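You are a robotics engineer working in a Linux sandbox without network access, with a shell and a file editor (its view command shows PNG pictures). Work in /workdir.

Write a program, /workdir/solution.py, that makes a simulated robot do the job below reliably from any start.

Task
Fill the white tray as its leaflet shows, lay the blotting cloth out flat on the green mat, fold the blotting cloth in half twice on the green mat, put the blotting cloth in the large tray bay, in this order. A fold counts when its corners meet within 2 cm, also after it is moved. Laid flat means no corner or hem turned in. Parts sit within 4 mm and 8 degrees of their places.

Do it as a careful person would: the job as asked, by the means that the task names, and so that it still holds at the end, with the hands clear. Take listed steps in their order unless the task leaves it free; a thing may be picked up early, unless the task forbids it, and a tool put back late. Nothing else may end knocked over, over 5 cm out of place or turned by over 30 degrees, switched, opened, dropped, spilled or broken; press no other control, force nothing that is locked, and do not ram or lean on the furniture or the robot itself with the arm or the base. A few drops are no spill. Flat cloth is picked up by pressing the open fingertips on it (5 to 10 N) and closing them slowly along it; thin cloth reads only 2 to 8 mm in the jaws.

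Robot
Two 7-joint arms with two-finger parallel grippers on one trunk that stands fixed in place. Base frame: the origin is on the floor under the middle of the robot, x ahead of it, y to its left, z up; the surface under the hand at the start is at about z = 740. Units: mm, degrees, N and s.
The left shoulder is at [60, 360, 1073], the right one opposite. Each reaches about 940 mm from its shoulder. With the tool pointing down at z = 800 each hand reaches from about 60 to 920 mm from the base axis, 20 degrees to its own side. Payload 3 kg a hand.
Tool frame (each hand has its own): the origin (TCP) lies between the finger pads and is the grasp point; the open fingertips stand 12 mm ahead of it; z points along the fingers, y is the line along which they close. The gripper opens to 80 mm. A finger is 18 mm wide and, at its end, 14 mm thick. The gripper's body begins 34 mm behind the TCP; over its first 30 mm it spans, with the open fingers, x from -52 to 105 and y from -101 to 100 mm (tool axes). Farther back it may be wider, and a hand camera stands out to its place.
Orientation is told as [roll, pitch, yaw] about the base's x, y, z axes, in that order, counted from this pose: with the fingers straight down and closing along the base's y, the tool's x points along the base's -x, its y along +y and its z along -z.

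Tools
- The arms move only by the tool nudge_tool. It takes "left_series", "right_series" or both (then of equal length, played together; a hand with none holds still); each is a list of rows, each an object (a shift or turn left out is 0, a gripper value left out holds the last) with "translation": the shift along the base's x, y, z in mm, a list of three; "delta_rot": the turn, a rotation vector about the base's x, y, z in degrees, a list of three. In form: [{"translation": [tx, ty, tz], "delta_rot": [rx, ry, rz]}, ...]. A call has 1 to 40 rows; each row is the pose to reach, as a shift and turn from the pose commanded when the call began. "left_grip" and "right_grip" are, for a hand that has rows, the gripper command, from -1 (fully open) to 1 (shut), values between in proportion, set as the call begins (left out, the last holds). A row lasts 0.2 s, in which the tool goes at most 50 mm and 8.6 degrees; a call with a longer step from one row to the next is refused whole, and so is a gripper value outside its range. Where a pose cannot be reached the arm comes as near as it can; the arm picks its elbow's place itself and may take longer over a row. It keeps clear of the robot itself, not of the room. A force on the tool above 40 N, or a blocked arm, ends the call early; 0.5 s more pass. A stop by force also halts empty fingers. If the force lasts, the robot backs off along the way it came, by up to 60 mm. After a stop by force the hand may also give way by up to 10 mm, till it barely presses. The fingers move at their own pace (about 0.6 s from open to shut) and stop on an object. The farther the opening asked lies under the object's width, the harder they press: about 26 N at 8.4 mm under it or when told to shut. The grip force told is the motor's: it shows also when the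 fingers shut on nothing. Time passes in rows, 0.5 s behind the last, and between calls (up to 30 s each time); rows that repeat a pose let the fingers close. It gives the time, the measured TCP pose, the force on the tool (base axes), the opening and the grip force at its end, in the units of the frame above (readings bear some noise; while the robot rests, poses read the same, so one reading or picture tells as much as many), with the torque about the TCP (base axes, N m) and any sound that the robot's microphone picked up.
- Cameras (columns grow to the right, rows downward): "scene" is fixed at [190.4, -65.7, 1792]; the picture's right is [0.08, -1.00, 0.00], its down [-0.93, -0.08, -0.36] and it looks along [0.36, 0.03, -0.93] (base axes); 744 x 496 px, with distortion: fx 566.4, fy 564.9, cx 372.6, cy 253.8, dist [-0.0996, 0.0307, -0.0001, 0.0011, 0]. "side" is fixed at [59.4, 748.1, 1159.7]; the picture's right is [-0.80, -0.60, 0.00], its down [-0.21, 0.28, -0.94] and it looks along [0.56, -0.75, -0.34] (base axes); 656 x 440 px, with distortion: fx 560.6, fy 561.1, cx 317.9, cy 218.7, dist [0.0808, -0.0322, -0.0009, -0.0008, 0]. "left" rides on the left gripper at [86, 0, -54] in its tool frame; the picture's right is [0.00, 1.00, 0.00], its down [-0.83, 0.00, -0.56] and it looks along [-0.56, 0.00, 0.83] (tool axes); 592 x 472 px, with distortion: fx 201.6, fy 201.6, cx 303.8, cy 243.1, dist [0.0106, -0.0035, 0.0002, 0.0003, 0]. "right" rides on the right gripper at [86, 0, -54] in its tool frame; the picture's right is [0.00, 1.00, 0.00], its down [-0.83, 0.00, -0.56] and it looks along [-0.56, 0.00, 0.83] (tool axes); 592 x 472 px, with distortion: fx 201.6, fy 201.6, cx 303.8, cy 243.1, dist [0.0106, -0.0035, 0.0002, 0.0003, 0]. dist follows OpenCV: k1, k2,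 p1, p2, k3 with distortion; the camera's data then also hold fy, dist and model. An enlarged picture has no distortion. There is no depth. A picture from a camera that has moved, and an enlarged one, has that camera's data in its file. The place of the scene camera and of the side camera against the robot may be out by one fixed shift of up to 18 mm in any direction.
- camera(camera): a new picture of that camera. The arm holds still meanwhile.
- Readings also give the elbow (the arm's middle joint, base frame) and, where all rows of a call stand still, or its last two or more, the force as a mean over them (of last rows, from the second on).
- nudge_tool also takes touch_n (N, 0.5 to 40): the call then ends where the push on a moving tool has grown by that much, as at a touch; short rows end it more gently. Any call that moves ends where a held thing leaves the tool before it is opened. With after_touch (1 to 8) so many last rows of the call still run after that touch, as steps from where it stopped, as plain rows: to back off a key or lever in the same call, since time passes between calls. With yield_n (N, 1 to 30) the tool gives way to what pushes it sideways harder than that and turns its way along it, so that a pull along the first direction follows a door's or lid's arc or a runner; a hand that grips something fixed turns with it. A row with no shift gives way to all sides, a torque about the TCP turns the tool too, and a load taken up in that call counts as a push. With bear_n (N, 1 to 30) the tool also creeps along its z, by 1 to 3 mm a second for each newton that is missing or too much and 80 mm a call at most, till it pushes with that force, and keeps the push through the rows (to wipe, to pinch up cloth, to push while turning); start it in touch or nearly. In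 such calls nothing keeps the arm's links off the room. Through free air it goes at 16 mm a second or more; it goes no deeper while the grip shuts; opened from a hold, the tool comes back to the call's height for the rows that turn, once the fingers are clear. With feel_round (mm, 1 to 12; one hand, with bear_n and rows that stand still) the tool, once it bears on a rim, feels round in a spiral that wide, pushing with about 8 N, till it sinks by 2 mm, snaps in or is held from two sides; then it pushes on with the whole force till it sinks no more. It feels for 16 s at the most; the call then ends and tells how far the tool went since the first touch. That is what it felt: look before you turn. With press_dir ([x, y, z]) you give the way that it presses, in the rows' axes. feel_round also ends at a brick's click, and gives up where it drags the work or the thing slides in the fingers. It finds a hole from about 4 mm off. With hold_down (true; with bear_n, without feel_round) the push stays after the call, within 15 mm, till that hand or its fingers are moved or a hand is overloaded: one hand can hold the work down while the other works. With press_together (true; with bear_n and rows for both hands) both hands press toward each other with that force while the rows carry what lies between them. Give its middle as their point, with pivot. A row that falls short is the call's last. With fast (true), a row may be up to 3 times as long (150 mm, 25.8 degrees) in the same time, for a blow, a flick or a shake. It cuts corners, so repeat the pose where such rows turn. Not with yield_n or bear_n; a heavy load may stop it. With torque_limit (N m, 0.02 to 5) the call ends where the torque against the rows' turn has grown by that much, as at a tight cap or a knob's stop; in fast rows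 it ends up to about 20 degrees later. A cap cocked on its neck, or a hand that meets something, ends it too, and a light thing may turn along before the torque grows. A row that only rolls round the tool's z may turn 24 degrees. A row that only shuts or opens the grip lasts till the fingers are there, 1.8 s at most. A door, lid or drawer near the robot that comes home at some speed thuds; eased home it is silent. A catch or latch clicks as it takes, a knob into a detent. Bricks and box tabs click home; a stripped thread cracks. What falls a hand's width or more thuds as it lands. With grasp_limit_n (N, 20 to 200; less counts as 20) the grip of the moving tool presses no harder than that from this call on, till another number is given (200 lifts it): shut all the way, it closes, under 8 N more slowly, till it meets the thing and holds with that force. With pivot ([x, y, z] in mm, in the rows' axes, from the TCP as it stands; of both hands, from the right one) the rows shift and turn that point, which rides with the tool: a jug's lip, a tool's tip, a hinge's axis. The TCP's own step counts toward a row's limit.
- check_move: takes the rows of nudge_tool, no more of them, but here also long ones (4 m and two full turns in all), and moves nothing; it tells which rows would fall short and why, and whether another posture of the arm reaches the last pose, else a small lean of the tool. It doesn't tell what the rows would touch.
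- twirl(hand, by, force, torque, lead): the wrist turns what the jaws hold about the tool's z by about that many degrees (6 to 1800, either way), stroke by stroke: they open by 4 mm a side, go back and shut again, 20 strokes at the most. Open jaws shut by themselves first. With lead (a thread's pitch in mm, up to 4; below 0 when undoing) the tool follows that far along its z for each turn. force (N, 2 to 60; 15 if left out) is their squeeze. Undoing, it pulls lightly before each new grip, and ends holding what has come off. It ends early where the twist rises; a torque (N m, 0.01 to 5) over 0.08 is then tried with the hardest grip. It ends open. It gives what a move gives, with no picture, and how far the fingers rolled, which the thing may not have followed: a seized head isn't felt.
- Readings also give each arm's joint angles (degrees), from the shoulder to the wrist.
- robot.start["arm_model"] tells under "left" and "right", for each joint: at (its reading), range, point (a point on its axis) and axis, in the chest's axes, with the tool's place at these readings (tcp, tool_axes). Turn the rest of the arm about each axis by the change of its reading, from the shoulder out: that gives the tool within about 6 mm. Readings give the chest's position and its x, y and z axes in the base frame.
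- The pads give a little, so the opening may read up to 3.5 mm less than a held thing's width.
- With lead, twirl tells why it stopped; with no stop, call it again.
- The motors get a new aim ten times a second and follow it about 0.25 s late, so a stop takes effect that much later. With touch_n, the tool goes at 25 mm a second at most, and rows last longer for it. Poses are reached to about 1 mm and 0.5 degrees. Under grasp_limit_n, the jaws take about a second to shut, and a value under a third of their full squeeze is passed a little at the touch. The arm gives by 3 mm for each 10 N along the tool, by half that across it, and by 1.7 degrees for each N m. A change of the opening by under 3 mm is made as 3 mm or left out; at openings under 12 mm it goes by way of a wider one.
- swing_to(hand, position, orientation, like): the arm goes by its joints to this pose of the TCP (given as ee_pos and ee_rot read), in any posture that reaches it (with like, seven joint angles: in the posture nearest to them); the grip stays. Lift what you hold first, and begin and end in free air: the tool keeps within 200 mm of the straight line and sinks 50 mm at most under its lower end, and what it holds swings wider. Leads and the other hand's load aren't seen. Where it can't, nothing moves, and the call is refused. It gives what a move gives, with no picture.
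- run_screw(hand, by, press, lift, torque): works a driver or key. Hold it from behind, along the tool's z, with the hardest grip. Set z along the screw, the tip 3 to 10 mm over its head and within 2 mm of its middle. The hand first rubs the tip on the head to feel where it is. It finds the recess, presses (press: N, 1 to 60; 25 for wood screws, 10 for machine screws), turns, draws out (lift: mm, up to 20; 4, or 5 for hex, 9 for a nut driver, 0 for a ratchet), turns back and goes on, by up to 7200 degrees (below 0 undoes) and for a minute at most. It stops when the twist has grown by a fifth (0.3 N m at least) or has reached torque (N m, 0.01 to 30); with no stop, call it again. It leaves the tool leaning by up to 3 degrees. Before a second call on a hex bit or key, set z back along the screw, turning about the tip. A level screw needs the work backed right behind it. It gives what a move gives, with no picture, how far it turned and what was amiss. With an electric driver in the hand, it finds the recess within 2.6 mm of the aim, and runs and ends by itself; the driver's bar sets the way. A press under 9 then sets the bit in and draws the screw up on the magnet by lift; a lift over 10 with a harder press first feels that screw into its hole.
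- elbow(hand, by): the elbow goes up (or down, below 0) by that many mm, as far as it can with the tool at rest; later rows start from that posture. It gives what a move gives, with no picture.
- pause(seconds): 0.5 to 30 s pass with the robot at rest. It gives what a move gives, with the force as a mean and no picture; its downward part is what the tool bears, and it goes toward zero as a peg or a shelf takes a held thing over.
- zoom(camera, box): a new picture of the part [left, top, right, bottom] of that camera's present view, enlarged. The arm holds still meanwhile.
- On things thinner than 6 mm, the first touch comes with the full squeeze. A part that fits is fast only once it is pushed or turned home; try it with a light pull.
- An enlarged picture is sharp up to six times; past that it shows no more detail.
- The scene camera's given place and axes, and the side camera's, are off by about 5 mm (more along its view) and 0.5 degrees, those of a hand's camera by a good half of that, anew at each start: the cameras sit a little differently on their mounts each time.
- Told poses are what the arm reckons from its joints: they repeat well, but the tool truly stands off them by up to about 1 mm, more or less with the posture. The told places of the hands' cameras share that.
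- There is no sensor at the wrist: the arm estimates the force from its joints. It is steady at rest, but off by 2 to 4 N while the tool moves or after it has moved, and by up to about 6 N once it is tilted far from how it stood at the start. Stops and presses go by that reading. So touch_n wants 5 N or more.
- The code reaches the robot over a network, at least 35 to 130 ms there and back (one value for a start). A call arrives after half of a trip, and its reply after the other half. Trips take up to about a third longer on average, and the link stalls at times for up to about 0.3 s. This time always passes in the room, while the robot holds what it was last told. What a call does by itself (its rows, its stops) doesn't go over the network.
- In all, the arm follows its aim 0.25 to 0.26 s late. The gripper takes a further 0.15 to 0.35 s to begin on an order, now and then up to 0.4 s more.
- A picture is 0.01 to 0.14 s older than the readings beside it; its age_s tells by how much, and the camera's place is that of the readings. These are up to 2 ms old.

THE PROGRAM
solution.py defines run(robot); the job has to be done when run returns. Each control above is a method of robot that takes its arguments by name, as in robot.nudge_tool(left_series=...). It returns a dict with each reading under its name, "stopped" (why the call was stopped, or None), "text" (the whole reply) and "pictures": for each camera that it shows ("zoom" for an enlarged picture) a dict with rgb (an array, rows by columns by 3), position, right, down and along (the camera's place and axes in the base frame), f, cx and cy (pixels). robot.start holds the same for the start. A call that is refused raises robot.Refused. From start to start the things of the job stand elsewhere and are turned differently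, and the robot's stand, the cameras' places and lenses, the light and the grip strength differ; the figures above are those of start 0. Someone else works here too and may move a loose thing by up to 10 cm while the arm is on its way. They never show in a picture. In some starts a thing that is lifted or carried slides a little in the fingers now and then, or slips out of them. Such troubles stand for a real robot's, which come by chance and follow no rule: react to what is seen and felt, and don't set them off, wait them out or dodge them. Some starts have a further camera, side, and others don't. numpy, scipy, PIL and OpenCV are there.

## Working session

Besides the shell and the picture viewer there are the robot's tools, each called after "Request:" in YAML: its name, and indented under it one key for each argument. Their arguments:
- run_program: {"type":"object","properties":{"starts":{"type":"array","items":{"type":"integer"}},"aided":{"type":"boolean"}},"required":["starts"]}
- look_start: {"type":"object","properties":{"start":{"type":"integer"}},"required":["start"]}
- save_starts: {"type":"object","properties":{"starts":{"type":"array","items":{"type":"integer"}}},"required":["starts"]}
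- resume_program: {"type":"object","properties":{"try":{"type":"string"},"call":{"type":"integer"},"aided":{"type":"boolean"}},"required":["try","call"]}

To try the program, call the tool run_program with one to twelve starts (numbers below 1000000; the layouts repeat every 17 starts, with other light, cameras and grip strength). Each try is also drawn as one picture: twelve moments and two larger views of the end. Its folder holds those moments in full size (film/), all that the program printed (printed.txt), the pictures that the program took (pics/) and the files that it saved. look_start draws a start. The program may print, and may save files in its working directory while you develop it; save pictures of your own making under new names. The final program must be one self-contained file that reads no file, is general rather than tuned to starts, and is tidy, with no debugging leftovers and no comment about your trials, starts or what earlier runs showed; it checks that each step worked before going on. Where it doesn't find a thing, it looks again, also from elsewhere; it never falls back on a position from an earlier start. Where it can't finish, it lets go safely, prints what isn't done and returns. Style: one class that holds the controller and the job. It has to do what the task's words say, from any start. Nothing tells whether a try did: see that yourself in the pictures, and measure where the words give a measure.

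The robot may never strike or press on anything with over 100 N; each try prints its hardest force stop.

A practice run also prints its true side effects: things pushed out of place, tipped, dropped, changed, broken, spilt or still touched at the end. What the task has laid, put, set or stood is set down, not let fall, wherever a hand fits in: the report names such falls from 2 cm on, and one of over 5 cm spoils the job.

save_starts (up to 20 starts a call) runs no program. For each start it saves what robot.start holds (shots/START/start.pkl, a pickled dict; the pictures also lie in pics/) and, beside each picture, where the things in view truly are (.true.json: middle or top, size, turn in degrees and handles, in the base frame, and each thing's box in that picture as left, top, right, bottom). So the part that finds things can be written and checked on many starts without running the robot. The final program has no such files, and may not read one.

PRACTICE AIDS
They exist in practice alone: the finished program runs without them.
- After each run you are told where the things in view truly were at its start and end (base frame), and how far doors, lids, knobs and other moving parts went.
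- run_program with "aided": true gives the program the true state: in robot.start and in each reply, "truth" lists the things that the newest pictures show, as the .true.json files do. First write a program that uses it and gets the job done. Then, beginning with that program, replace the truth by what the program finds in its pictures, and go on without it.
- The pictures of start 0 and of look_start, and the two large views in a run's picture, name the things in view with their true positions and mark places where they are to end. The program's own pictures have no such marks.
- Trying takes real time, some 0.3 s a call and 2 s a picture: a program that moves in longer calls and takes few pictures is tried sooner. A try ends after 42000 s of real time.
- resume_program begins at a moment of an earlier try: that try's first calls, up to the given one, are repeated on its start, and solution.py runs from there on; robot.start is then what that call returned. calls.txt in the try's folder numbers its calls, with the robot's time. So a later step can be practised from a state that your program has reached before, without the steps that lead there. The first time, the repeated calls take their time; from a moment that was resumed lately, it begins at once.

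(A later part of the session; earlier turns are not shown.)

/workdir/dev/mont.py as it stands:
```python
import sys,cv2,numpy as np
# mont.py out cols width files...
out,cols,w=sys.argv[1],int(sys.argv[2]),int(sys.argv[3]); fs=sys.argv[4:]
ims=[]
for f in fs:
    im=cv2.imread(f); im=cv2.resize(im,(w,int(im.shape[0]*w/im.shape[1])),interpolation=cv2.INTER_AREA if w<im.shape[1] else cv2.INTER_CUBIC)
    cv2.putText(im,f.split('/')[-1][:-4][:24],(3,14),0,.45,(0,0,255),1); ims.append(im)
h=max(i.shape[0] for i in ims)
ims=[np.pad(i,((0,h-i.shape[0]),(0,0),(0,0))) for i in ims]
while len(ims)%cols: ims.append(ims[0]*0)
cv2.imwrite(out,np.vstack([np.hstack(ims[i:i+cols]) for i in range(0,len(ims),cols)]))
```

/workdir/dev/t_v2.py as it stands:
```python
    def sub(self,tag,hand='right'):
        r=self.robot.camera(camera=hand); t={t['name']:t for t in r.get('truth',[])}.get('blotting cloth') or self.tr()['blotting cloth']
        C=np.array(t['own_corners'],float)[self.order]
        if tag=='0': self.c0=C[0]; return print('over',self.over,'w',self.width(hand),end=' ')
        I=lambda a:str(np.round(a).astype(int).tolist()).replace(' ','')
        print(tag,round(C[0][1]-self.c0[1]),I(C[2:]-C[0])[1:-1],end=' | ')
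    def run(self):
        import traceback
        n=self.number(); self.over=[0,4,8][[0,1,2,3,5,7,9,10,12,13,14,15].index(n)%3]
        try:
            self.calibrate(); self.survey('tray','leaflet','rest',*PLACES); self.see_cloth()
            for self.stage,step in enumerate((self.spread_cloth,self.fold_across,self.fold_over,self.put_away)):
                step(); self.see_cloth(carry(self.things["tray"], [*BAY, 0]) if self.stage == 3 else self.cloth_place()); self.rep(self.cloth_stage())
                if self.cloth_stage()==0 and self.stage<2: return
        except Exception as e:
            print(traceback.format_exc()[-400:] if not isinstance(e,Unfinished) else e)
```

Request:
run_program:
  starts: [0,1,2,3,5,7,9,10,12,13,14,15]
  aided: true

```text
start 0: the program ran to its end; ended at 271 s after 140 calls; force stops 0; side effects: none; picture: runs/051_start0/film.png
truly, at the start (base frame, mm): build-up tray middle [523.0, 42.0, 752.0], turned 110.0 degrees; welled mixing plate middle [729.0, 245.0, 747.0], turned 1.0 degrees; rinsing cup middle [709.0, 353.0, 765.0], turned -118.0 degrees; build-up brush middle [740.0, 14.0, 763.0], turned -89.0 degrees; blotting cloth middle [522.0, 296.0, 742.0], its own corners [[376.0, 333.0, 741.0], [398.0, 206.0, 741.0], [655.0, 198.0, 741.0], [606.0, 227.0, 752.0]], 59% lying open; green mat top [555.0, -255.0, 740.0], turned -90.0 degrees; large tray bay top [472.0, 24.0, 744.0], turned 110.0 degrees; premolar section middle [800.0, -103.0, 762.0], turned -90.0 degrees; premolar die middle [800.0, -144.0, 760.0], turned -90.0 degrees; wooden brush rest middle [739.0, 27.0, 752.0], turned -89.0 degrees; incisor section middle [801.0, -186.0, 763.0], turned -90.0 degrees; molar die middle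 [800.0, -228.0, 760.0], turned -90.0 degrees; double molar section middle [845.0, -102.0, 762.0], turned -90.0 degrees; canine die middle [845.0, -144.0, 760.0], turned -90.0 degrees; single molar section middle [845.0, -186.0, 762.0], turned -90.0 degrees
truly, at the end (base frame, mm): build-up tray middle [523.0, 30.0, 752.0], turned 110.0 degrees; welled mixing plate middle [729.0, 245.0, 747.0], turned 1.0 degrees; rinsing cup middle [709.0, 353.0, 765.0], turned -118.0 degrees; build-up brush middle [740.0, 14.0, 763.0], turned -89.0 degrees; blotting cloth middle [470.0, 14.0, 748.0], its own corners [[423.0, -77.0, 752.0], [425.0, -72.0, 745.0], [432.0, -64.0, 755.0], [431.0, -67.0, 752.0]], 26% lying open; green mat top [555.0, -255.0, 740.0], turned -90.0 degrees; large tray bay top [472.0, 12.0, 744.0], turned 110.0 degrees
S 1 0.99 1.013 [98,92,88,88] z 745.0
S 2 [2,6,2] [-2,-7,3] [281,138,277,136]
lv 9 lv -13 over 0 w 4.2 lo 0 [17,77,18],[17,82,8] | rel -2 [15,1,2],[18,4,4] | un -1 [14,2,2],[16,5,3] | un 1 [14,1,2],[16,4,3] | S 3 GAP 17 [[3,5,1],[14,1,2],[16,4,3]] [139,148,134,139] 756.0
S 4 GAP 16 [[-2,-5,7],[6,5,7],[7,8,10]] [136,146,131,138] 759.0

start 1: the program ran to its end; ended at 300 s after 146 calls; force stops 0; side effects: none; picture: runs/051_start1/film.png
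truly, at the start (base frame, mm): build-up tray middle [572.0, -49.0, 752.0], turned -157.0 degrees; welled mixing plate middle [748.0, 207.0, 747.0], turned -87.0 degrees; rinsing cup middle [746.0, 304.0, 765.0], turned 85.0 degrees; build-up brush middle [816.0, 158.0, 744.0], turned 83.0 degrees; blotting cloth middle [567.0, 256.0, 742.0], its own corners [[418.0, 282.0, 741.0], [450.0, 156.0, 741.0], [707.0, 168.0, 741.0], [656.0, 193.0, 752.0]], 60% lying open; green mat top [605.0, -305.0, 740.0], turned -90.0 degrees; large tray bay top [593.0, -99.0, 744.0], turned -157.0 degrees; premolar section middle [850.0, -153.0, 762.0], turned -90.0 degrees; premolar die middle [850.0, -194.0, 760.0], turned -90.0 degrees; incisor section middle [851.0, -236.0, 763.0], turned -90.0 degrees; molar die middle [850.0, -278.0, 760.0], turned -90.0 degrees; double molar section middle [895.0, -152.0, 762.0], turned -90.0 degrees; canine die middle [895.0, -194.0, 760.0], turned -90.0 degrees; single molar section middle [895.0, -236.0, 762.0], turned -90.0 degrees; wooden brush rest middle [781.0, 74.0, 752.0], turned -101.0 degrees; die rack middle [895.0, -215.0, 753.0], turned -90.0 degrees
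truly, at the end (base frame, mm): build-up tray middle [584.0, -18.0, 752.0], turned -172.0 degrees; welled mixing plate middle [748.0, 207.0, 747.0], turned -87.0 degrees; rinsing cup middle [746.0, 304.0, 765.0], turned 85.0 degrees; build-up brush middle [816.0, 158.0, 744.0], turned 83.0 degrees; blotting cloth middle [586.0, -88.0, 754.0], its own corners [[561.0, -113.0, 745.0], [543.0, -77.0, 747.0], [497.0, -173.0, 760.0], [510.0, -182.0, 748.0]], 26% lying open; green mat top [605.0, -305.0, 740.0], turned -90.0 degrees; large tray bay top [592.0, -72.0, 744.0], turned -172.0 degrees
S 1 0.98 1.005 [99,93,92,88] z 745.0
S 2 [0,5,1] [-1,-4,2] [278,134,279,136]
lv 9 lv 7 lv 1 over 4 w 9.8 lo -1 [22,76,8],[28,74,2] | rel -2 [29,79,3],[19,72,3] | un 1 [42,67,2],[23,68,3] | un 3 [-2,-32,2],[-7,-8,2] | S 0 GAP 37 [[1,5,0],[-2,-32,2],[-7,-8,2]] [157,133,130,137] 768.0
S 0 GAP 110 [[18,-36,-2],[-33,-105,1],[-46,-96,13]] [185,127,150,73] 786.0

start 2: the program ran to its end; ended at 285 s after 150 calls; force stops 0; side effects: none; picture: runs/051_start2/film.png
truly, at the start (base frame, mm): build-up tray middle [582.0, -47.0, 752.0], turned 15.0 degrees; welled mixing plate middle [757.0, 234.0, 747.0], turned -91.0 degrees; rinsing cup middle [817.0, 324.0, 765.0], turned -179.0 degrees; build-up brush middle [823.0, 192.0, 744.0], turned -97.0 degrees; blotting cloth middle [572.0, 246.0, 742.0], its own corners [[426.0, 283.0, 741.0], [448.0, 156.0, 741.0], [705.0, 148.0, 741.0], [656.0, 177.0, 752.0]], 59% lying open; green mat top [605.0, -305.0, 740.0], turned -90.0 degrees; large tray bay top [568.0, 5.0, 744.0], turned 15.0 degrees; incisor section middle [851.0, -236.0, 763.0], turned -90.0 degrees; premolar die middle [850.0, -194.0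, 760.0], turned -90.0 degrees; molar die middle [850.0, -278.0, 760.0], turned -90.0 degrees; premolar section middle [850.0, -153.0, 762.0], turned -90.0 degrees; single molar section middle [895.0, -236.0, 762.0], turned -90.0 degrees; canine die middle [895.0, -194.0, 760.0], turned -90.0 degrees; canine section middle [895.0, -278.0, 763.0], turned -90.0 degrees; double molar section middle [895.0, -152.0, 762.0], turned -90.0 degrees; die rack middle [895.0, -215.0, 753.0], turned -90.0 degrees
truly, at the end (base frame, mm): build-up tray middle [583.0, -31.0, 752.0], turned 1.0 degrees; welled mixing plate middle [757.0, 234.0, 747.0], turned -91.0 degrees; rinsing cup middle [817.0, 324.0, 765.0], turned -179.0 degrees; build-up brush middle [823.0, 192.0, 744.0], turned -97.0 degrees; blotting cloth middle [566.0, 2.0, 748.0], its own corners [[507.0, -64.0, 745.0], [530.0, -48.0, 745.0], [509.0, -78.0, 755.0], [501.0, -74.0, 745.0]], 29% lying open; green mat top [605.0, -305.0, 740.0], turned -90.0 degrees; large tray bay top [583.0, 23.0, 744.0], turned 1.0 degrees
S 1 0.98 1.008 [99,92,88,95] z 747.0
S 2 [-1,4,1] [-4,-3,-1] [273,135,279,137]
lv 19 lv -22 lv 22 lv -39 over 8 w 13.4 lo -6 [15,76,5],[20,79,4] | rel 1 [14,57,12],[19,61,9] | un 10 [2,-25,2],[41,55,18] | un 13 [0,-24,1],[10,-25,1] | S 0 GAP 31 [[0,4,0],[0,-24,1],[10,-25,1]] [148,131,150,140] 756.0
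S 4 GAP 39 [[-23,-16,0],[-29,-26,0],[-21,-30,10]] [133,134,148,141] 763.0

start 3: the program ran to its end; ended at 295 s after 149 calls; force stops 1, the hardest at 49 N; side effects: none; picture: runs/051_start3/film.png
truly, at the start (base frame, mm): build-up tray middle [418.0, -139.0, 752.0], turned 174.0 degrees; welled mixing plate middle [666.0, 179.0, 747.0], turned 90.0 degrees; rinsing cup middle [685.0, 291.0, 765.0], turned 95.0 degrees; build-up brush middle [669.0, 133.0, 759.0], turned 117.0 degrees; blotting cloth middle [404.0, 193.0, 743.0], its own corners [[260.0, 232.0, 741.0], [279.0, 105.0, 741.0], [535.0, 93.0, 741.0], [487.0, 123.0, 752.0]], 59% lying open; green mat top [455.0, -355.0, 740.0], turned -90.0 degrees; large tray bay top [413.0, -193.0, 744.0], turned 174.0 degrees; wooden brush rest middle [645.0, -23.0, 752.0], turned -90.0 degrees; premolar section middle [700.0, -203.0, 762.0], turned -90.0 degrees; premolar die middle [700.0, -244.0, 760.0], turned -90.0 degrees; incisor section middle [701.0, -286.0, 763.0], turned -90.0 degrees; molar die middle [700.0, -328.0, 760.0], turned -90.0 degrees; double molar section middle [745.0, -202.0, 762.0], turned -90.0 degrees; canine die middle [745.0, -244.0, 760.0], turned -90.0 degrees; single molar section middle [745.0, -286.0, 762.0], turned -90.0 degrees; build-up tray leaflet middle [865.0, 75.0, 873.0], turned -96.0 degrees
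truly, at the end (base frame, mm): build-up tray middle [419.0, -95.0, 752.0], turned 180.0 degrees; welled mixing plate middle [666.0, 179.0, 747.0], turned 90.0 degrees; rinsing cup middle [685.0, 291.0, 765.0], turned 95.0 degrees; build-up brush middle [669.0, 133.0, 759.0], turned 117.0 degrees; blotting cloth middle [422.0, -155.0, 748.0], its own corners [[345.0, -221.0, 750.0], [346.0, -217.0, 745.0], [357.0, -212.0, 752.0], [352.0, -212.0, 750.0]], 26% lying open; green mat top [455.0, -355.0, 740.0], turned -90.0 degrees; large tray bay top [419.0, -149.0, 744.0], turned 180.0 degrees; ball nut middle [535.0, -727.0, 752.0], turned -90.0 degrees; ball nut middle [535.0, -593.0, 752.0], turned -90.0 degrees; joint cover middle [602.0, -727.0, 747.0], turned -90.0 degrees; joint cover middle [602.0, -593.0, 747.0], turned -90.0 degrees
S 1 0.99 1.01 [99,93,92,90] z 746.0
S 2 [-3,5,2] [-3,-5,3] [278,134,278,134]
lv 12 lv 15 lv -41 lv -8 over 0 w 3.2 lo -4 [6,72,19],[10,74,4] | rel -7 [9,71,16],[11,72,5] | un -3 [4,1,1],[10,3,3] | un -1 [5,1,1],[10,3,3] | S 3 GAP 13 [[-2,6,0],[5,1,1],[10,3,3]] [137,141,136,140] 756.0
STOP ['grip', 'shut_on_cloth', 'put_away', 'run'] stopped in row 1 (right hand): the force 263.6
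S 4 GAP 15 [[-1,-4,5],[6,5,5],[11,5,7]] [140,137,135,139] 762.0

start 5: the program ran to its end; ended at 256 s after 123 calls; force stops 0; side effects: none; picture: runs/051_start5/film.png
truly, at the start (base frame, mm): build-up tray middle [523.0, -11.0, 752.0], turned 85.0 degrees; welled mixing plate middle [746.0, 240.0, 747.0], turned -90.0 degrees; rinsing cup middle [715.0, 365.0, 765.0], turned -61.0 degrees; build-up brush middle [758.0, 158.0, 753.0], turned -81.0 degrees; blotting cloth middle [522.0, 296.0, 742.0], its own corners [[376.0, 333.0, 741.0], [398.0, 206.0, 741.0], [655.0, 198.0, 741.0], [606.0, 227.0, 752.0]], 59% lying open; green mat top [555.0, -255.0, 740.0], turned -90.0 degrees; large tray bay top [470.0, -6.0, 744.0], turned 85.0 degrees; premolar section middle [800.0, -103.0, 762.0], turned -90.0 degrees; premolar die middle [800.0, -144.0, 760.0], turned -90.0 degrees; build-up tray leaflet middle [894.0, 176.0, 873.0], turned -88.0 degrees; wooden brush rest middle [745.0, 77.0, 752.0], turned -90.0 degrees; incisor section middle [801.0, -186.0, 763.0], turned -90.0 degrees; molar die middle [800.0, -228.0, 760.0], turned -90.0 degrees; double molar section middle [845.0, -102.0, 762.0], turned -90.0 degrees; canine die middle [845.0, -144.0, 760.0], turned -90.0 degrees; single molar section middle [845.0, -186.0, 762.0], turned -90.0 degrees
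truly, at the end (base frame, mm): build-up tray middle [523.0, -11.0, 752.0], turned 85.0 degrees; welled mixing plate middle [746.0, 240.0, 747.0], turned -90.0 degrees; rinsing cup middle [715.0, 365.0, 765.0], turned -61.0 degrees; build-up brush middle [758.0, 158.0, 753.0], turned -81.0 degrees; blotting cloth middle [466.0, -2.0, 751.0], its own corners [[386.0, -61.0, 751.0], [387.0, -53.0, 745.0], [398.0, -59.0, 752.0], [395.0, -58.0, 750.0]], 24% lying open; green mat top [555.0, -255.0, 740.0], turned -90.0 degrees; large tray bay top [470.0, -6.0, 744.0], turned 85.0 degrees
S 1 1.0 1.021 [96,92,92,88] z 745.0
S 2 [0,3,1] [-1,-8,4] [282,136,279,135]
lv 7 over 4 w 3.6 lo -1 [15,69,24],[18,76,3] | rel -1 [10,3,2],[12,5,4] | un 2 [9,3,2],[11,5,3] | un 4 [9,3,2],[10,4,3] | S 3 GAP 11 [[1,4,1],[9,3,2],[10,4,3]] [138,143,137,138] 754.0
S 4 GAP 14 [[-1,-8,6],[8,-5,5],[11,-6,7]] [108,142,138,139] 774.0

start 7: the program ran to its end; ended at 142 s after 66 calls; force stops 1, the hardest at 40 N; side effects: none; picture: runs/051_start7/film.png
truly, at the start (base frame, mm): build-up tray middle [591.0, -134.0, 752.0], turned -156.0 degrees; welled mixing plate middle [820.0, 153.0, 747.0], turned 34.0 degrees; rinsing cup middle [709.0, 309.0, 765.0], turned 28.0 degrees; build-up brush middle [838.0, -40.0, 763.0], turned -116.0 degrees; blotting cloth middle [555.0, 192.0, 743.0], its own corners [[409.0, 230.0, 741.0], [431.0, 101.0, 741.0], [688.0, 95.0, 741.0], [638.0, 123.0, 753.0]], 59% lying open; green mat top [605.0, -355.0, 740.0], turned -90.0 degrees; large tray bay top [614.0, -183.0, 744.0], turned -156.0 degrees; premolar die middle [850.0, -244.0, 760.0], turned -90.0 degrees; premolar section middle [850.0, -203.0, 762.0], turned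 -90.0 degrees; incisor section middle [851.0, -286.0, 763.0], turned -90.0 degrees; molar die middle [850.0, -328.0, 760.0], turned -90.0 degrees; canine die middle [895.0, -244.0, 760.0], turned -90.0 degrees; double molar section middle [895.0, -202.0, 762.0], turned -90.0 degrees; single molar section middle [895.0, -286.0, 762.0], turned -90.0 degrees; die rack middle [895.0, -265.0, 753.0], turned -90.0 degrees; canine section middle [895.0, -328.0, 763.0], turned -90.0 degrees
truly, at the end (base frame, mm): build-up tray middle [591.0, -91.0, 752.0], turned -175.0 degrees; welled mixing plate middle [820.0, 153.0, 747.0], turned 34.0 degrees; rinsing cup middle [709.0, 309.0, 765.0], turned 28.0 degrees; build-up brush middle [838.0, -40.0, 763.0], turned -116.0 degrees; blotting cloth middle [553.0, -409.0, 743.0], its own corners [[419.0, -539.0, 741.0], [670.0, -548.0, 741.0], [672.0, -273.0, 741.0], [429.0, -278.0, 749.0]], 91% lying open; green mat top [605.0, -355.0, 740.0], turned -90.0 degrees; large tray bay top [596.0, -145.0, 744.0], turned -175.0 degrees
STOP ['draw_hem', 'lay_out', 'spread_cloth', 'run'] stopped in row 3 (left hand): the force  129.8
S 0 0.91 0.929 [106,93,95,90] z 763.0

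start 9: the program ran to its end; ended at 281 s after 145 calls; force stops 0; side effects: none; picture: runs/051_start9/film.png
truly, at the start (base frame, mm): build-up tray middle [577.0, -73.0, 752.0], turned -14.0 degrees; welled mixing plate middle [812.0, 237.0, 747.0], turned -107.0 degrees; rinsing cup middle [778.0, 344.0, 765.0], turned -141.0 degrees; build-up brush middle [847.0, 148.0, 744.0], turned 91.0 degrees; blotting cloth middle [562.0, 254.0, 742.0], its own corners [[421.0, 309.0, 741.0], [428.0, 179.0, 741.0], [682.0, 142.0, 741.0], [638.0, 176.0, 752.0]], 59% lying open; green mat top [605.0, -305.0, 740.0], turned -90.0 degrees; large tray bay top [591.0, -20.0, 744.0], turned -14.0 degrees; premolar section middle [850.0, -153.0, 762.0], turned -90.0 degrees; premolar die middle [850.0, -194.0, 760.0], turned -90.0 degrees; incisor section middle [851.0, -236.0, 763.0], turned -90.0 degrees; molar die middle [850.0, -278.0, 760.0], turned -90.0 degrees; wooden brush rest middle [795.0, 27.0, 752.0], turned -90.0 degrees; double molar section middle [895.0, -152.0, 762.0], turned -90.0 degrees; canine die middle [895.0, -194.0, 760.0], turned -90.0 degrees; single molar section middle [895.0, -236.0, 762.0], turned -90.0 degrees; die rack middle [895.0, -215.0, 753.0], turned -90.0 degrees
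truly, at the end (base frame, mm): build-up tray middle [578.0, -34.0, 752.0], turned 1.0 degrees; welled mixing plate middle [812.0, 237.0, 747.0], turned -107.0 degrees; rinsing cup middle [778.0, 344.0, 765.0], turned -141.0 degrees; build-up brush middle [847.0, 148.0, 744.0], turned 91.0 degrees; blotting cloth middle [571.0, 22.0, 748.0], its own corners [[505.0, -56.0, 747.0], [507.0, -50.0, 745.0], [516.0, -45.0, 751.0], [514.0, -47.0, 750.0]], 26% lying open; green mat top [605.0, -305.0, 740.0], turned -90.0 degrees; large tray bay top [577.0, 20.0, 744.0], turned 1.0 degrees
S 1 0.98 1.01 [102,93,92,85] z 746.0
S 2 [0,3,2] [-2,-6,3] [276,135,279,134]
lv 20 lv -22 lv 5 over 0 w 8.2 lo -1 [13,72,16],[14,74,4] | rel -14 [6,64,17],[4,66,5] | un -9 [9,-4,1],[10,1,3] | un -7 [9,-3,1],[10,2,3] | S 3 GAP 11 [[0,2,1],[9,-3,1],[10,2,3]] [135,143,137,138] 758.0
S 4 GAP 16 [[-2,-6,2],[7,3,5],[9,5,6]] [140,142,135,138] 761.0

start 10: the program ran to its end; ended at 273 s after 135 calls; force stops 0; side effects: none; picture: runs/051_start10/film.png
truly, at the start (base frame, mm): build-up tray middle [529.0, -44.0, 752.0], turned 89.0 degrees; welled mixing plate middle [750.0, 101.0, 747.0], turned -105.0 degrees; rinsing cup middle [703.0, 217.0, 765.0], turned 73.0 degrees; build-up brush middle [779.0, 215.0, 744.0], turned 101.0 degrees; blotting cloth middle [522.0, 196.0, 742.0], its own corners [[376.0, 233.0, 741.0], [398.0, 106.0, 741.0], [655.0, 98.0, 741.0], [606.0, 127.0, 752.0]], 59% lying open; green mat top [555.0, -355.0, 740.0], turned -90.0 degrees; large tray bay top [475.0, -43.0, 744.0], turned 89.0 degrees; premolar section middle [800.0, -203.0, 762.0], turned -90.0 degrees; premolar die middle [800.0, -244.0, 760.0], turned -90.0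 degrees; wooden brush rest middle [745.0, -23.0, 752.0], turned -90.0 degrees; incisor section middle [801.0, -286.0, 763.0], turned -90.0 degrees; molar die middle [800.0, -328.0, 760.0], turned -90.0 degrees
truly, at the end (base frame, mm): build-up tray middle [516.0, -63.0, 752.0], turned 89.0 degrees; welled mixing plate middle [750.0, 101.0, 747.0], turned -105.0 degrees; rinsing cup middle [703.0, 217.0, 765.0], turned 73.0 degrees; build-up brush middle [779.0, 215.0, 744.0], turned 101.0 degrees; blotting cloth middle [470.0, -72.0, 748.0], its own corners [[386.0, -123.0, 746.0], [386.0, -117.0, 745.0], [389.0, -112.0, 756.0], [386.0, -116.0, 749.0]], 27% lying open; green mat top [555.0, -355.0, 740.0], turned -90.0 degrees; large tray bay top [462.0, -62.0, 744.0], turned 89.0 degrees
S 1 0.98 1.001 [107,93,92,75] z 748.0
S 2 [1,3,1] [-3,-6,9] [279,138,279,134]
lv -2 over 4 w 3.2 lo 0 [12,66,26],[23,78,17] | rel 1 [1,1,1],[4,2,8] | un 4 [0,2,1],[3,2,7] | un 7 [0,2,1],[2,2,5] | S 3 GAP 6 [[1,3,1],[0,2,1],[2,2,5]] [138,137,139,143] 755.0
S 4 GAP 15 [[0,-6,1],[0,1,4],[3,5,11]] [142,132,140,142] 759.0

start 12: the program ran to its end; ended at 281 s after 136 calls; force stops 0; side effects: none; picture: runs/051_start12/film.png
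truly, at the start (base frame, mm): build-up tray middle [508.0, 62.0, 752.0], turned 163.0 degrees; welled mixing plate middle [711.0, 270.0, 747.0], turned 176.0 degrees; rinsing cup middle [763.0, 403.0, 765.0], turned -57.0 degrees; build-up brush middle [771.0, 117.0, 763.0], turned -108.0 degrees; blotting cloth middle [500.0, 361.0, 743.0], its own corners [[359.0, 408.0, 741.0], [371.0, 277.0, 741.0], [625.0, 253.0, 741.0], [578.0, 286.0, 752.0]], 60% lying open; green mat top [555.0, -205.0, 740.0], turned -90.0 degrees; large tray bay top [492.0, 10.0, 744.0], turned 163.0 degrees; incisor section middle [801.0, -136.0, 763.0], turned -90.0 degrees; premolar die middle [800.0, -94.0, 760.0], turned -90.0 degrees; molar die middle [800.0, -178.0, 760.0], turned -90.0 degrees; premolar section middle [800.0, -53.0, 762.0], turned -90.0 degrees; single molar section middle [845.0, -136.0, 762.0], turned -90.0 degrees; canine die middle [845.0, -94.0, 760.0], turned -90.0 degrees; canine section middle [845.0, -178.0, 763.0], turned -90.0 degrees; double molar section middle [845.0, -52.0, 762.0], turned -90.0 degrees; die rack middle [845.0, -115.0, 753.0], turned -90.0 degrees
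truly, at the end (base frame, mm): build-up tray middle [509.0, 80.0, 752.0], turned 173.0 degrees; welled mixing plate middle [711.0, 270.0, 747.0], turned 176.0 degrees; rinsing cup middle [763.0, 403.0, 765.0], turned -57.0 degrees; build-up brush middle [771.0, 117.0, 763.0], turned -108.0 degrees; blotting cloth middle [491.0, 17.0, 752.0], its own corners [[413.0, -49.0, 745.0], [432.0, 44.0, 745.0], [416.0, -48.0, 750.0], [411.0, -55.0, 745.0]], 30% lying open; green mat top [555.0, -205.0, 740.0], turned -90.0 degrees; large tray bay top [502.0, 27.0, 744.0], turned 173.0 degrees
S 1 0.98 1.02 [96,93,87,92] z 747.0
S 2 [-51,-7,0] [-2,4,0] [266,131,274,136]
lv -11 over 8 w 7.2 lo 0 [-36,49,8],[-39,45,9] | rel 2 [-43,-21,1],[-41,-8,2] | un 5 [-42,-19,1],[-41,-6,3] | un 6 [-43,-17,2],[-43,-4,3] | S 3 GAP 53 [[-53,-1,1],[-43,-17,2],[-43,-4,3]] [134,135,139,134] 758.0
S 4 GAP 101 [[-19,-93,0],[-21,-99,0],[-16,-92,5]] [179,133,142,123] 770.0

start 13: the program ran to its end; ended at 262 s after 134 calls; force stops 1, the hardest at 43 N; side effects: none; picture: runs/051_start13/film.png
truly, at the start (base frame, mm): build-up tray middle [472.0, 48.0, 752.0], turned 28.0 degrees; welled mixing plate middle [705.0, 303.0, 747.0], turned -78.0 degrees; rinsing cup middle [669.0, 415.0, 765.0], turned -75.0 degrees; build-up brush middle [733.0, 176.0, 744.0], turned 84.0 degrees; blotting cloth middle [481.0, 355.0, 742.0], its own corners [[337.0, 399.0, 741.0], [354.0, 270.0, 741.0], [610.0, 251.0, 741.0], [562.0, 282.0, 752.0]], 60% lying open; green mat top [505.0, -205.0, 740.0], turned -90.0 degrees; large tray bay top [447.0, 95.0, 744.0], turned 28.0 degrees; wooden brush rest middle [695.0, 127.0, 752.0], turned -90.0 degrees; build-up tray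 leaflet middle [870.0, 233.0, 873.0], turned -91.0 degrees
truly, at the end (base frame, mm): build-up tray middle [473.0, 72.0, 752.0], turned 9.0 degrees; welled mixing plate middle [705.0, 303.0, 747.0], turned -78.0 degrees; rinsing cup middle [669.0, 415.0, 765.0], turned -75.0 degrees; build-up brush middle [733.0, 176.0, 744.0], turned 84.0 degrees; blotting cloth middle [462.0, 129.0, 747.0], its own corners [[397.0, 50.0, 746.0], [398.0, 53.0, 745.0], [408.0, 62.0, 751.0], [409.0, 56.0, 750.0]], 26% lying open; green mat top [505.0, -205.0, 740.0], turned -90.0 degrees; large tray bay top [464.0, 125.0, 744.0], turned 9.0 degrees; ball nut middle [585.0, -577.0, 752.0], turned -90.0 degrees
S 1 0.99 1.012 [98,93,92,90] z 745.0
S 2 [0,6,2] [-1,-8,6] [281,133,276,134]
lv -6 over 0 w 3.6 lo -6 [14,73,24],[14,77,4] | rel -3 [14,1,1],[14,5,3] | un 1 [13,1,1],[13,4,2] | un 3 [13,1,1],[13,4,2] | S 3 GAP 14 [[0,6,1],[13,1,1],[13,4,2]] [138,146,134,140] 755.0
STOP ['grip', 'shut_on_cloth', 'put_away', 'run'] stopped in row 1 (right hand): the force 231.8
S 4 GAP 17 [[-1,-3,1],[11,3,5],[10,9,6]] [140,147,133,140] 759.0

start 14: the program ran to its end; ended at 256 s after 123 calls; force stops 0; side effects: none; picture: runs/051_start14/film.png
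truly, at the start (base frame, mm): build-up tray middle [515.0, -18.0, 752.0], turned -90.0 degrees; welled mixing plate middle [719.0, 164.0, 747.0], turned -109.0 degrees; rinsing cup middle [754.0, 265.0, 765.0], turned 149.0 degrees; build-up brush middle [743.0, -4.0, 763.0], turned -84.0 degrees; blotting cloth middle [537.0, 209.0, 743.0], its own corners [[391.0, 241.0, 741.0], [417.0, 114.0, 741.0], [672.0, 116.0, 741.0], [624.0, 144.0, 752.0]], 60% lying open; green mat top [555.0, -355.0, 740.0], turned -90.0 degrees; large tray bay top [569.0, -18.0, 744.0], turned -90.0 degrees; premolar die middle [800.0, -244.0, 760.0], turned -90.0 degrees; incisor section middle [801.0, -286.0, 763.0], turned -90.0 degrees; premolar section middle [800.0, -203.0, 762.0], turned -90.0 degrees; molar die middle [800.0, -328.0, 760.0], turned -90.0 degrees; single molar section middle [845.0, -286.0, 762.0], turned -90.0 degrees; canine die middle [845.0, -244.0, 760.0], turned -90.0 degrees; double molar section middle [845.0, -202.0, 762.0], turned -90.0 degrees; canine section middle [845.0, -328.0, 763.0], turned -90.0 degrees; die rack middle [845.0, -265.0, 753.0], turned -90.0 degrees
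truly, at the end (base frame, mm): build-up tray middle [515.0, -18.0, 752.0], turned -90.0 degrees; welled mixing plate middle [719.0, 164.0, 747.0], turned -109.0 degrees; rinsing cup middle [754.0, 265.0, 765.0], turned 149.0 degrees; build-up brush middle [743.0, -4.0, 763.0], turned -84.0 degrees; blotting cloth middle [569.0, -22.0, 747.0], its own corners [[488.0, -82.0, 746.0], [491.0, -75.0, 745.0], [498.0, -75.0, 750.0], [495.0, -75.0, 748.0]], 26% lying open; green mat top [555.0, -355.0, 740.0], turned -90.0 degrees; large tray bay top [569.0, -18.0, 744.0], turned -90.0 degrees
S 1 0.98 1.01 [96,92,90,90] z 745.0
S 2 [3,0,1] [-3,-8,-2] [277,139,277,134]
lv 3 over 4 w 3.8 lo 0 [13,69,18],[18,73,4] | rel 4 [5,1,4],[7,3,14] | un 6 [4,1,4],[6,3,10] | un 8 [4,1,4],[6,2,9] | S 3 GAP 11 [[2,0,1],[4,1,4],[6,2,9]] [137,140,138,140] 756.0
S 4 GAP 13 [[-3,-7,1],[4,0,3],[7,0,5]] [141,140,138,141] 759.0

start 15: the program ran to its end; ended at 259 s after 125 calls; force stops 0; side effects: none; picture: runs/051_start15/film.png
truly, at the start (base frame, mm): build-up tray middle [574.0, -115.0, 752.0], turned 2.0 degrees; welled mixing plate middle [762.0, 104.0, 753.0], turned 171.0 degrees; rinsing cup middle [727.0, 219.0, 765.0], turned -79.0 degrees; build-up brush middle [784.0, 53.0, 745.0], turned 76.0 degrees; blotting cloth middle [504.0, 161.0, 743.0], its own corners [[359.0, 203.0, 741.0], [377.0, 74.0, 741.0], [633.0, 59.0, 741.0], [585.0, 90.0, 753.0]], 60% lying open; green mat top [555.0, -405.0, 740.0], turned -90.0 degrees; large tray bay top [572.0, -61.0, 744.0], turned 2.0 degrees; premolar die middle [800.0, -294.0, 760.0], turned -90.0 degrees; incisor section middle [801.0, -336.0, 763.0], turned -90.0 degrees; premolar section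 middle [800.0, -252.0, 762.0], turned -90.0 degrees; molar die middle [800.0, -378.0, 760.0], turned -90.0 degrees; single molar section middle [845.0, -336.0, 762.0], turned -90.0 degrees; canine die middle [845.0, -294.0, 760.0], turned -90.0 degrees; double molar section middle [845.0, -252.0, 762.0], turned -90.0 degrees; canine section middle [845.0, -378.0, 763.0], turned -90.0 degrees; wooden brush rest middle [739.0, -85.0, 752.0], turned -95.0 degrees
truly, at the end (base frame, mm): build-up tray middle [610.0, -113.0, 752.0], turned 7.0 degrees; welled mixing plate middle [762.0, 104.0, 753.0], turned 171.0 degrees; rinsing cup middle [727.0, 219.0, 765.0], turned -79.0 degrees; build-up brush middle [784.0, 53.0, 745.0], turned 76.0 degrees; blotting cloth middle [598.0, -62.0, 752.0], its own corners [[551.0, -133.0, 745.0], [582.0, -138.0, 745.0], [546.0, -150.0, 745.0], [541.0, -148.0, 745.0]], 28% lying open; green mat top [555.0, -405.0, 740.0], turned -90.0 degrees; large tray bay top [603.0, -59.0, 744.0], turned 7.0 degrees
S 1 1.0 1.005 [98,92,90,87] z 750.0
S 2 [1,3,2] [-2,-7,4] [278,137,277,132]
lv 5 over 8 w 2.8 lo 0 [17,56,18],[18,57,4] | rel 1 [4,-22,0],[9,-16,2] | un 3 [4,-22,0],[7,-16,1] | un 5 [5,-21,0],[7,-16,1] | S 3 GAP 26 [[1,5,1],[5,-21,0],[7,-16,1]] [145,136,149,138] 756.0
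S 4 GAP 42 [[-31,5,0],[-41,-10,0],[-36,-12,0]] [118,133,150,139] 773.0
```

```bash
cd /workdir
python3 dev/topv.py /tmp/a.png 1 4 051_start{12,0,1,2}; python3 dev/topv.py /tmp/b.png 2 4 051_start{12,0,1,2,15,5,9,10};  python3 dev/topv.py /tmp/c.png 3 4 051_start{0,5,9,10}; python3 -c "
import cv2,numpy as np
cv2.imwrite('/tmp/a.png',np.vstack([cv2.imread('/tmp/a.png')[90:330],cv2.imread('/tmp/b.png')[50:370],cv2.imread('/tmp/b.png')[470:790],cv2.imread('/tmp/c.png')]))"
```

```text
(no output)
```

View /tmp/a.png

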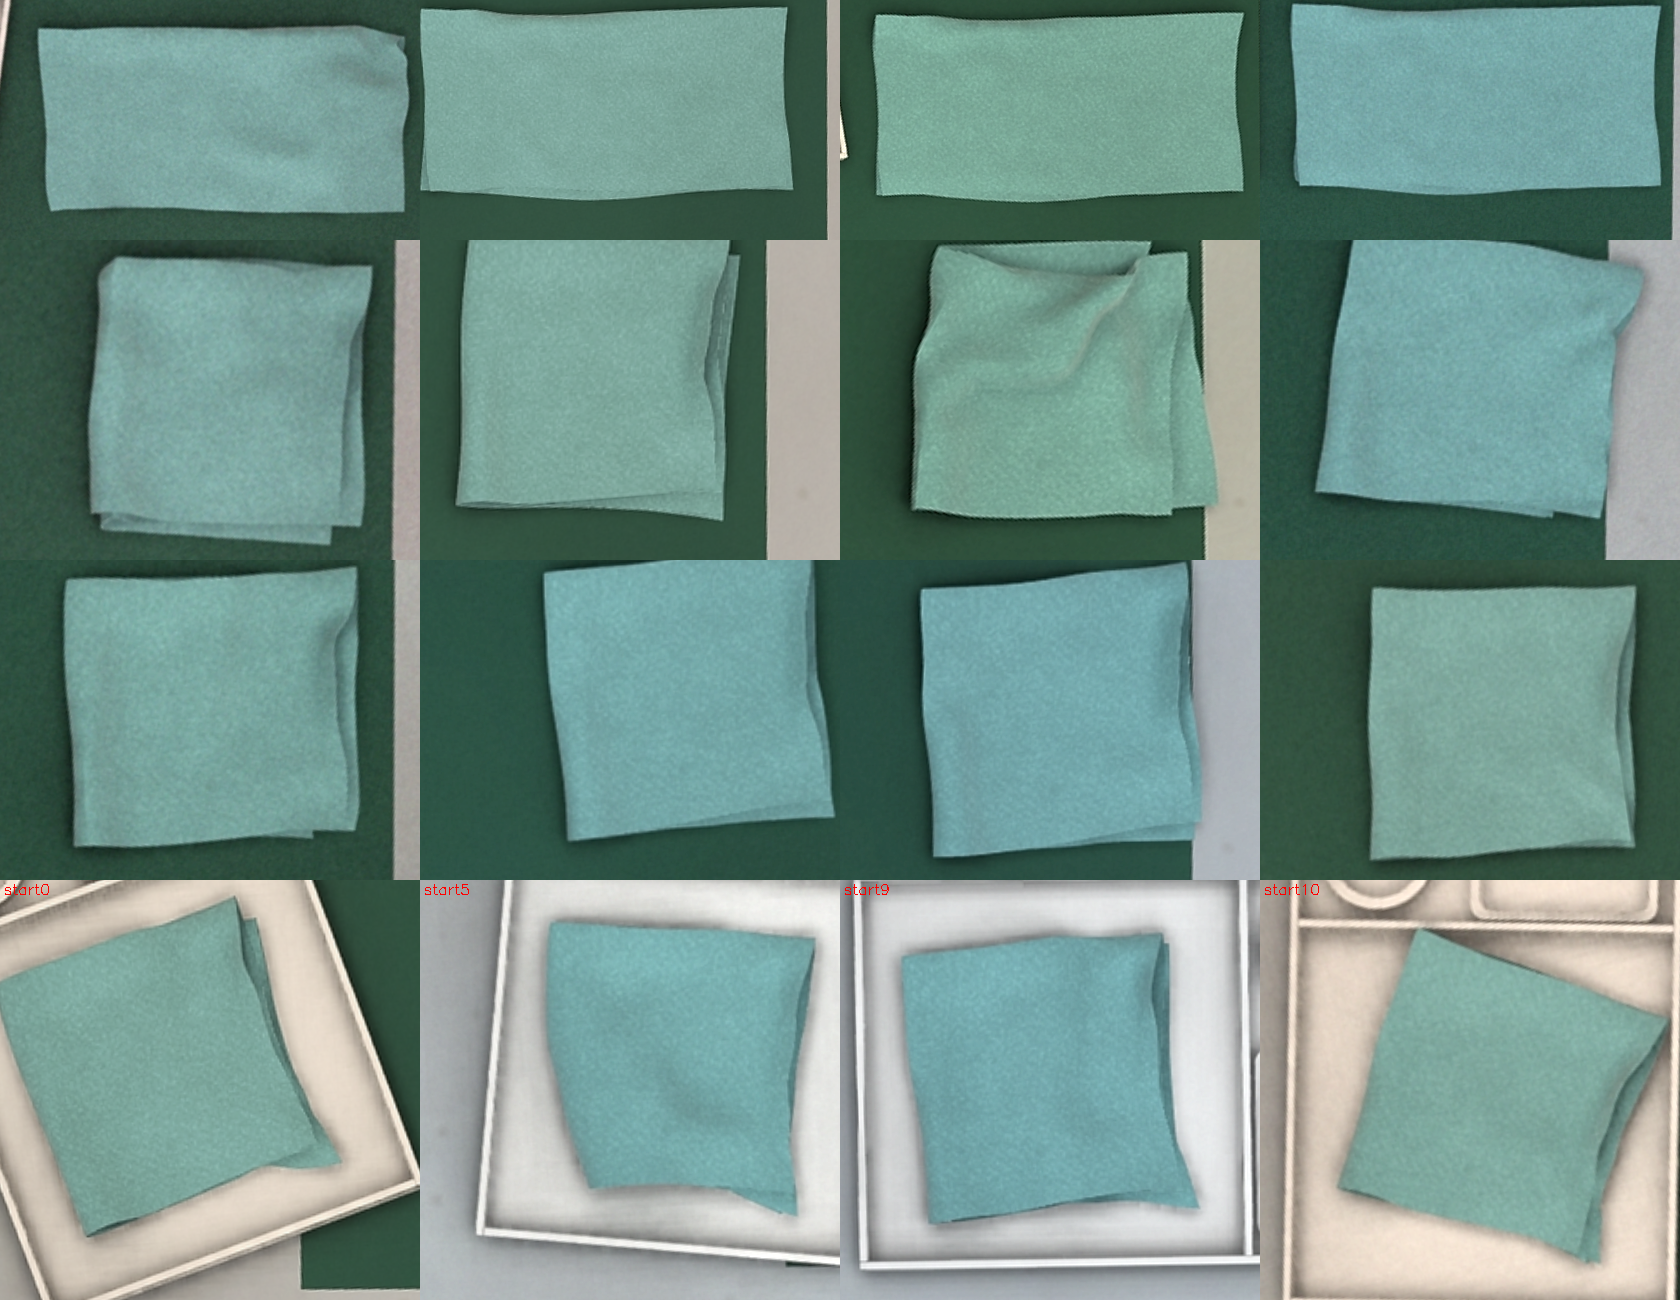

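```bash
cd /workdir && sed -n '60,84p' runs/051_start12/calls.txt | cut -c1-220; ls runs/051_start12/film runs/051_start12/pics | grep -v json | tr '\n' ' '
```

```text
60 133.6 s nudge_tool
61 136.0 s nudge_tool
62 138.7 s nudge_tool
63 140.1 s nudge_tool
64 144.9 s nudge_tool
65 145.0 s zoom
66 145.2 s camera
67 148.4 s nudge_tool
68 153.0 s nudge_tool
69 153.1 s camera
70 153.2 s camera
71 155.4 s nudge_tool
72 161.1 s nudge_tool
73 161.9 s nudge_tool
74 169.0 s nudge_tool
75 170.6 s nudge_tool
76 172.4 s nudge_tool
77 177.2 s nudge_tool
78 177.3 s zoom
79 177.5 s camera
80 181.7 s nudge_tool
81 181.8 s camera
82 183.2 s nudge_tool
83 184.4 s nudge_tool
84 185.8 s nudge_tool
runs/051_start12/film: 00_0s.png 01_15s.png 02_41s.png 03_65s.png 04_86s.png 05_106s.png 06_145s.png 07_161s.png 08_187s.png 09_224s.png 10_265s.png 11_281s.png  runs/051_start12/pics: 000_left.png 000_right.png 000_scene.png 000_side.png 004_scene.png 006_left.png 009_left.png 011_left.png 015_right.png 018_right.png 020_right.png 025_zoom.png 026_zoom.png 027_zoom.png 028_zoom.png 029_zoom.png 031_zoom.png 034_left.png 037_zoom.png 038_zoom.png 039_zoom.png 040_zoom.png 043_left.png 053_zoom.png 054_zoom.png 055_zoom.png 056_zoom.png 061_right.png 062_left.png 084_zoom.png 085_scene.png 089_right.png 090_left.png 100_zoom.png 101_scene.png 103_right.png 112_right.png 115_right.png 122_right.png 132_right.png 142_right.png 146_zoom.png 147_scene.png 149_right.png 156_right.png 165_zoom.png 166_scene.png 
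```

```bash
cd /workdir && p=runs/051_start12; python3 dev/mont.py /tmp/a.png 3 560 $p/pics/084_zoom.png $p/pics/089_right.png $p/film/07_161s.png $p/pics/100_zoom.png $p/pics/103_right.png runs/051_start15/film/06*.png; ls runs/051_start15/film
```

```text
00_0s.png
01_17s.png
02_42s.png
03_68s.png
04_87s.png
05_109s.png
06_134s.png
07_159s.png
08_178s.png
09_211s.png
10_238s.png
11_259s.png
```

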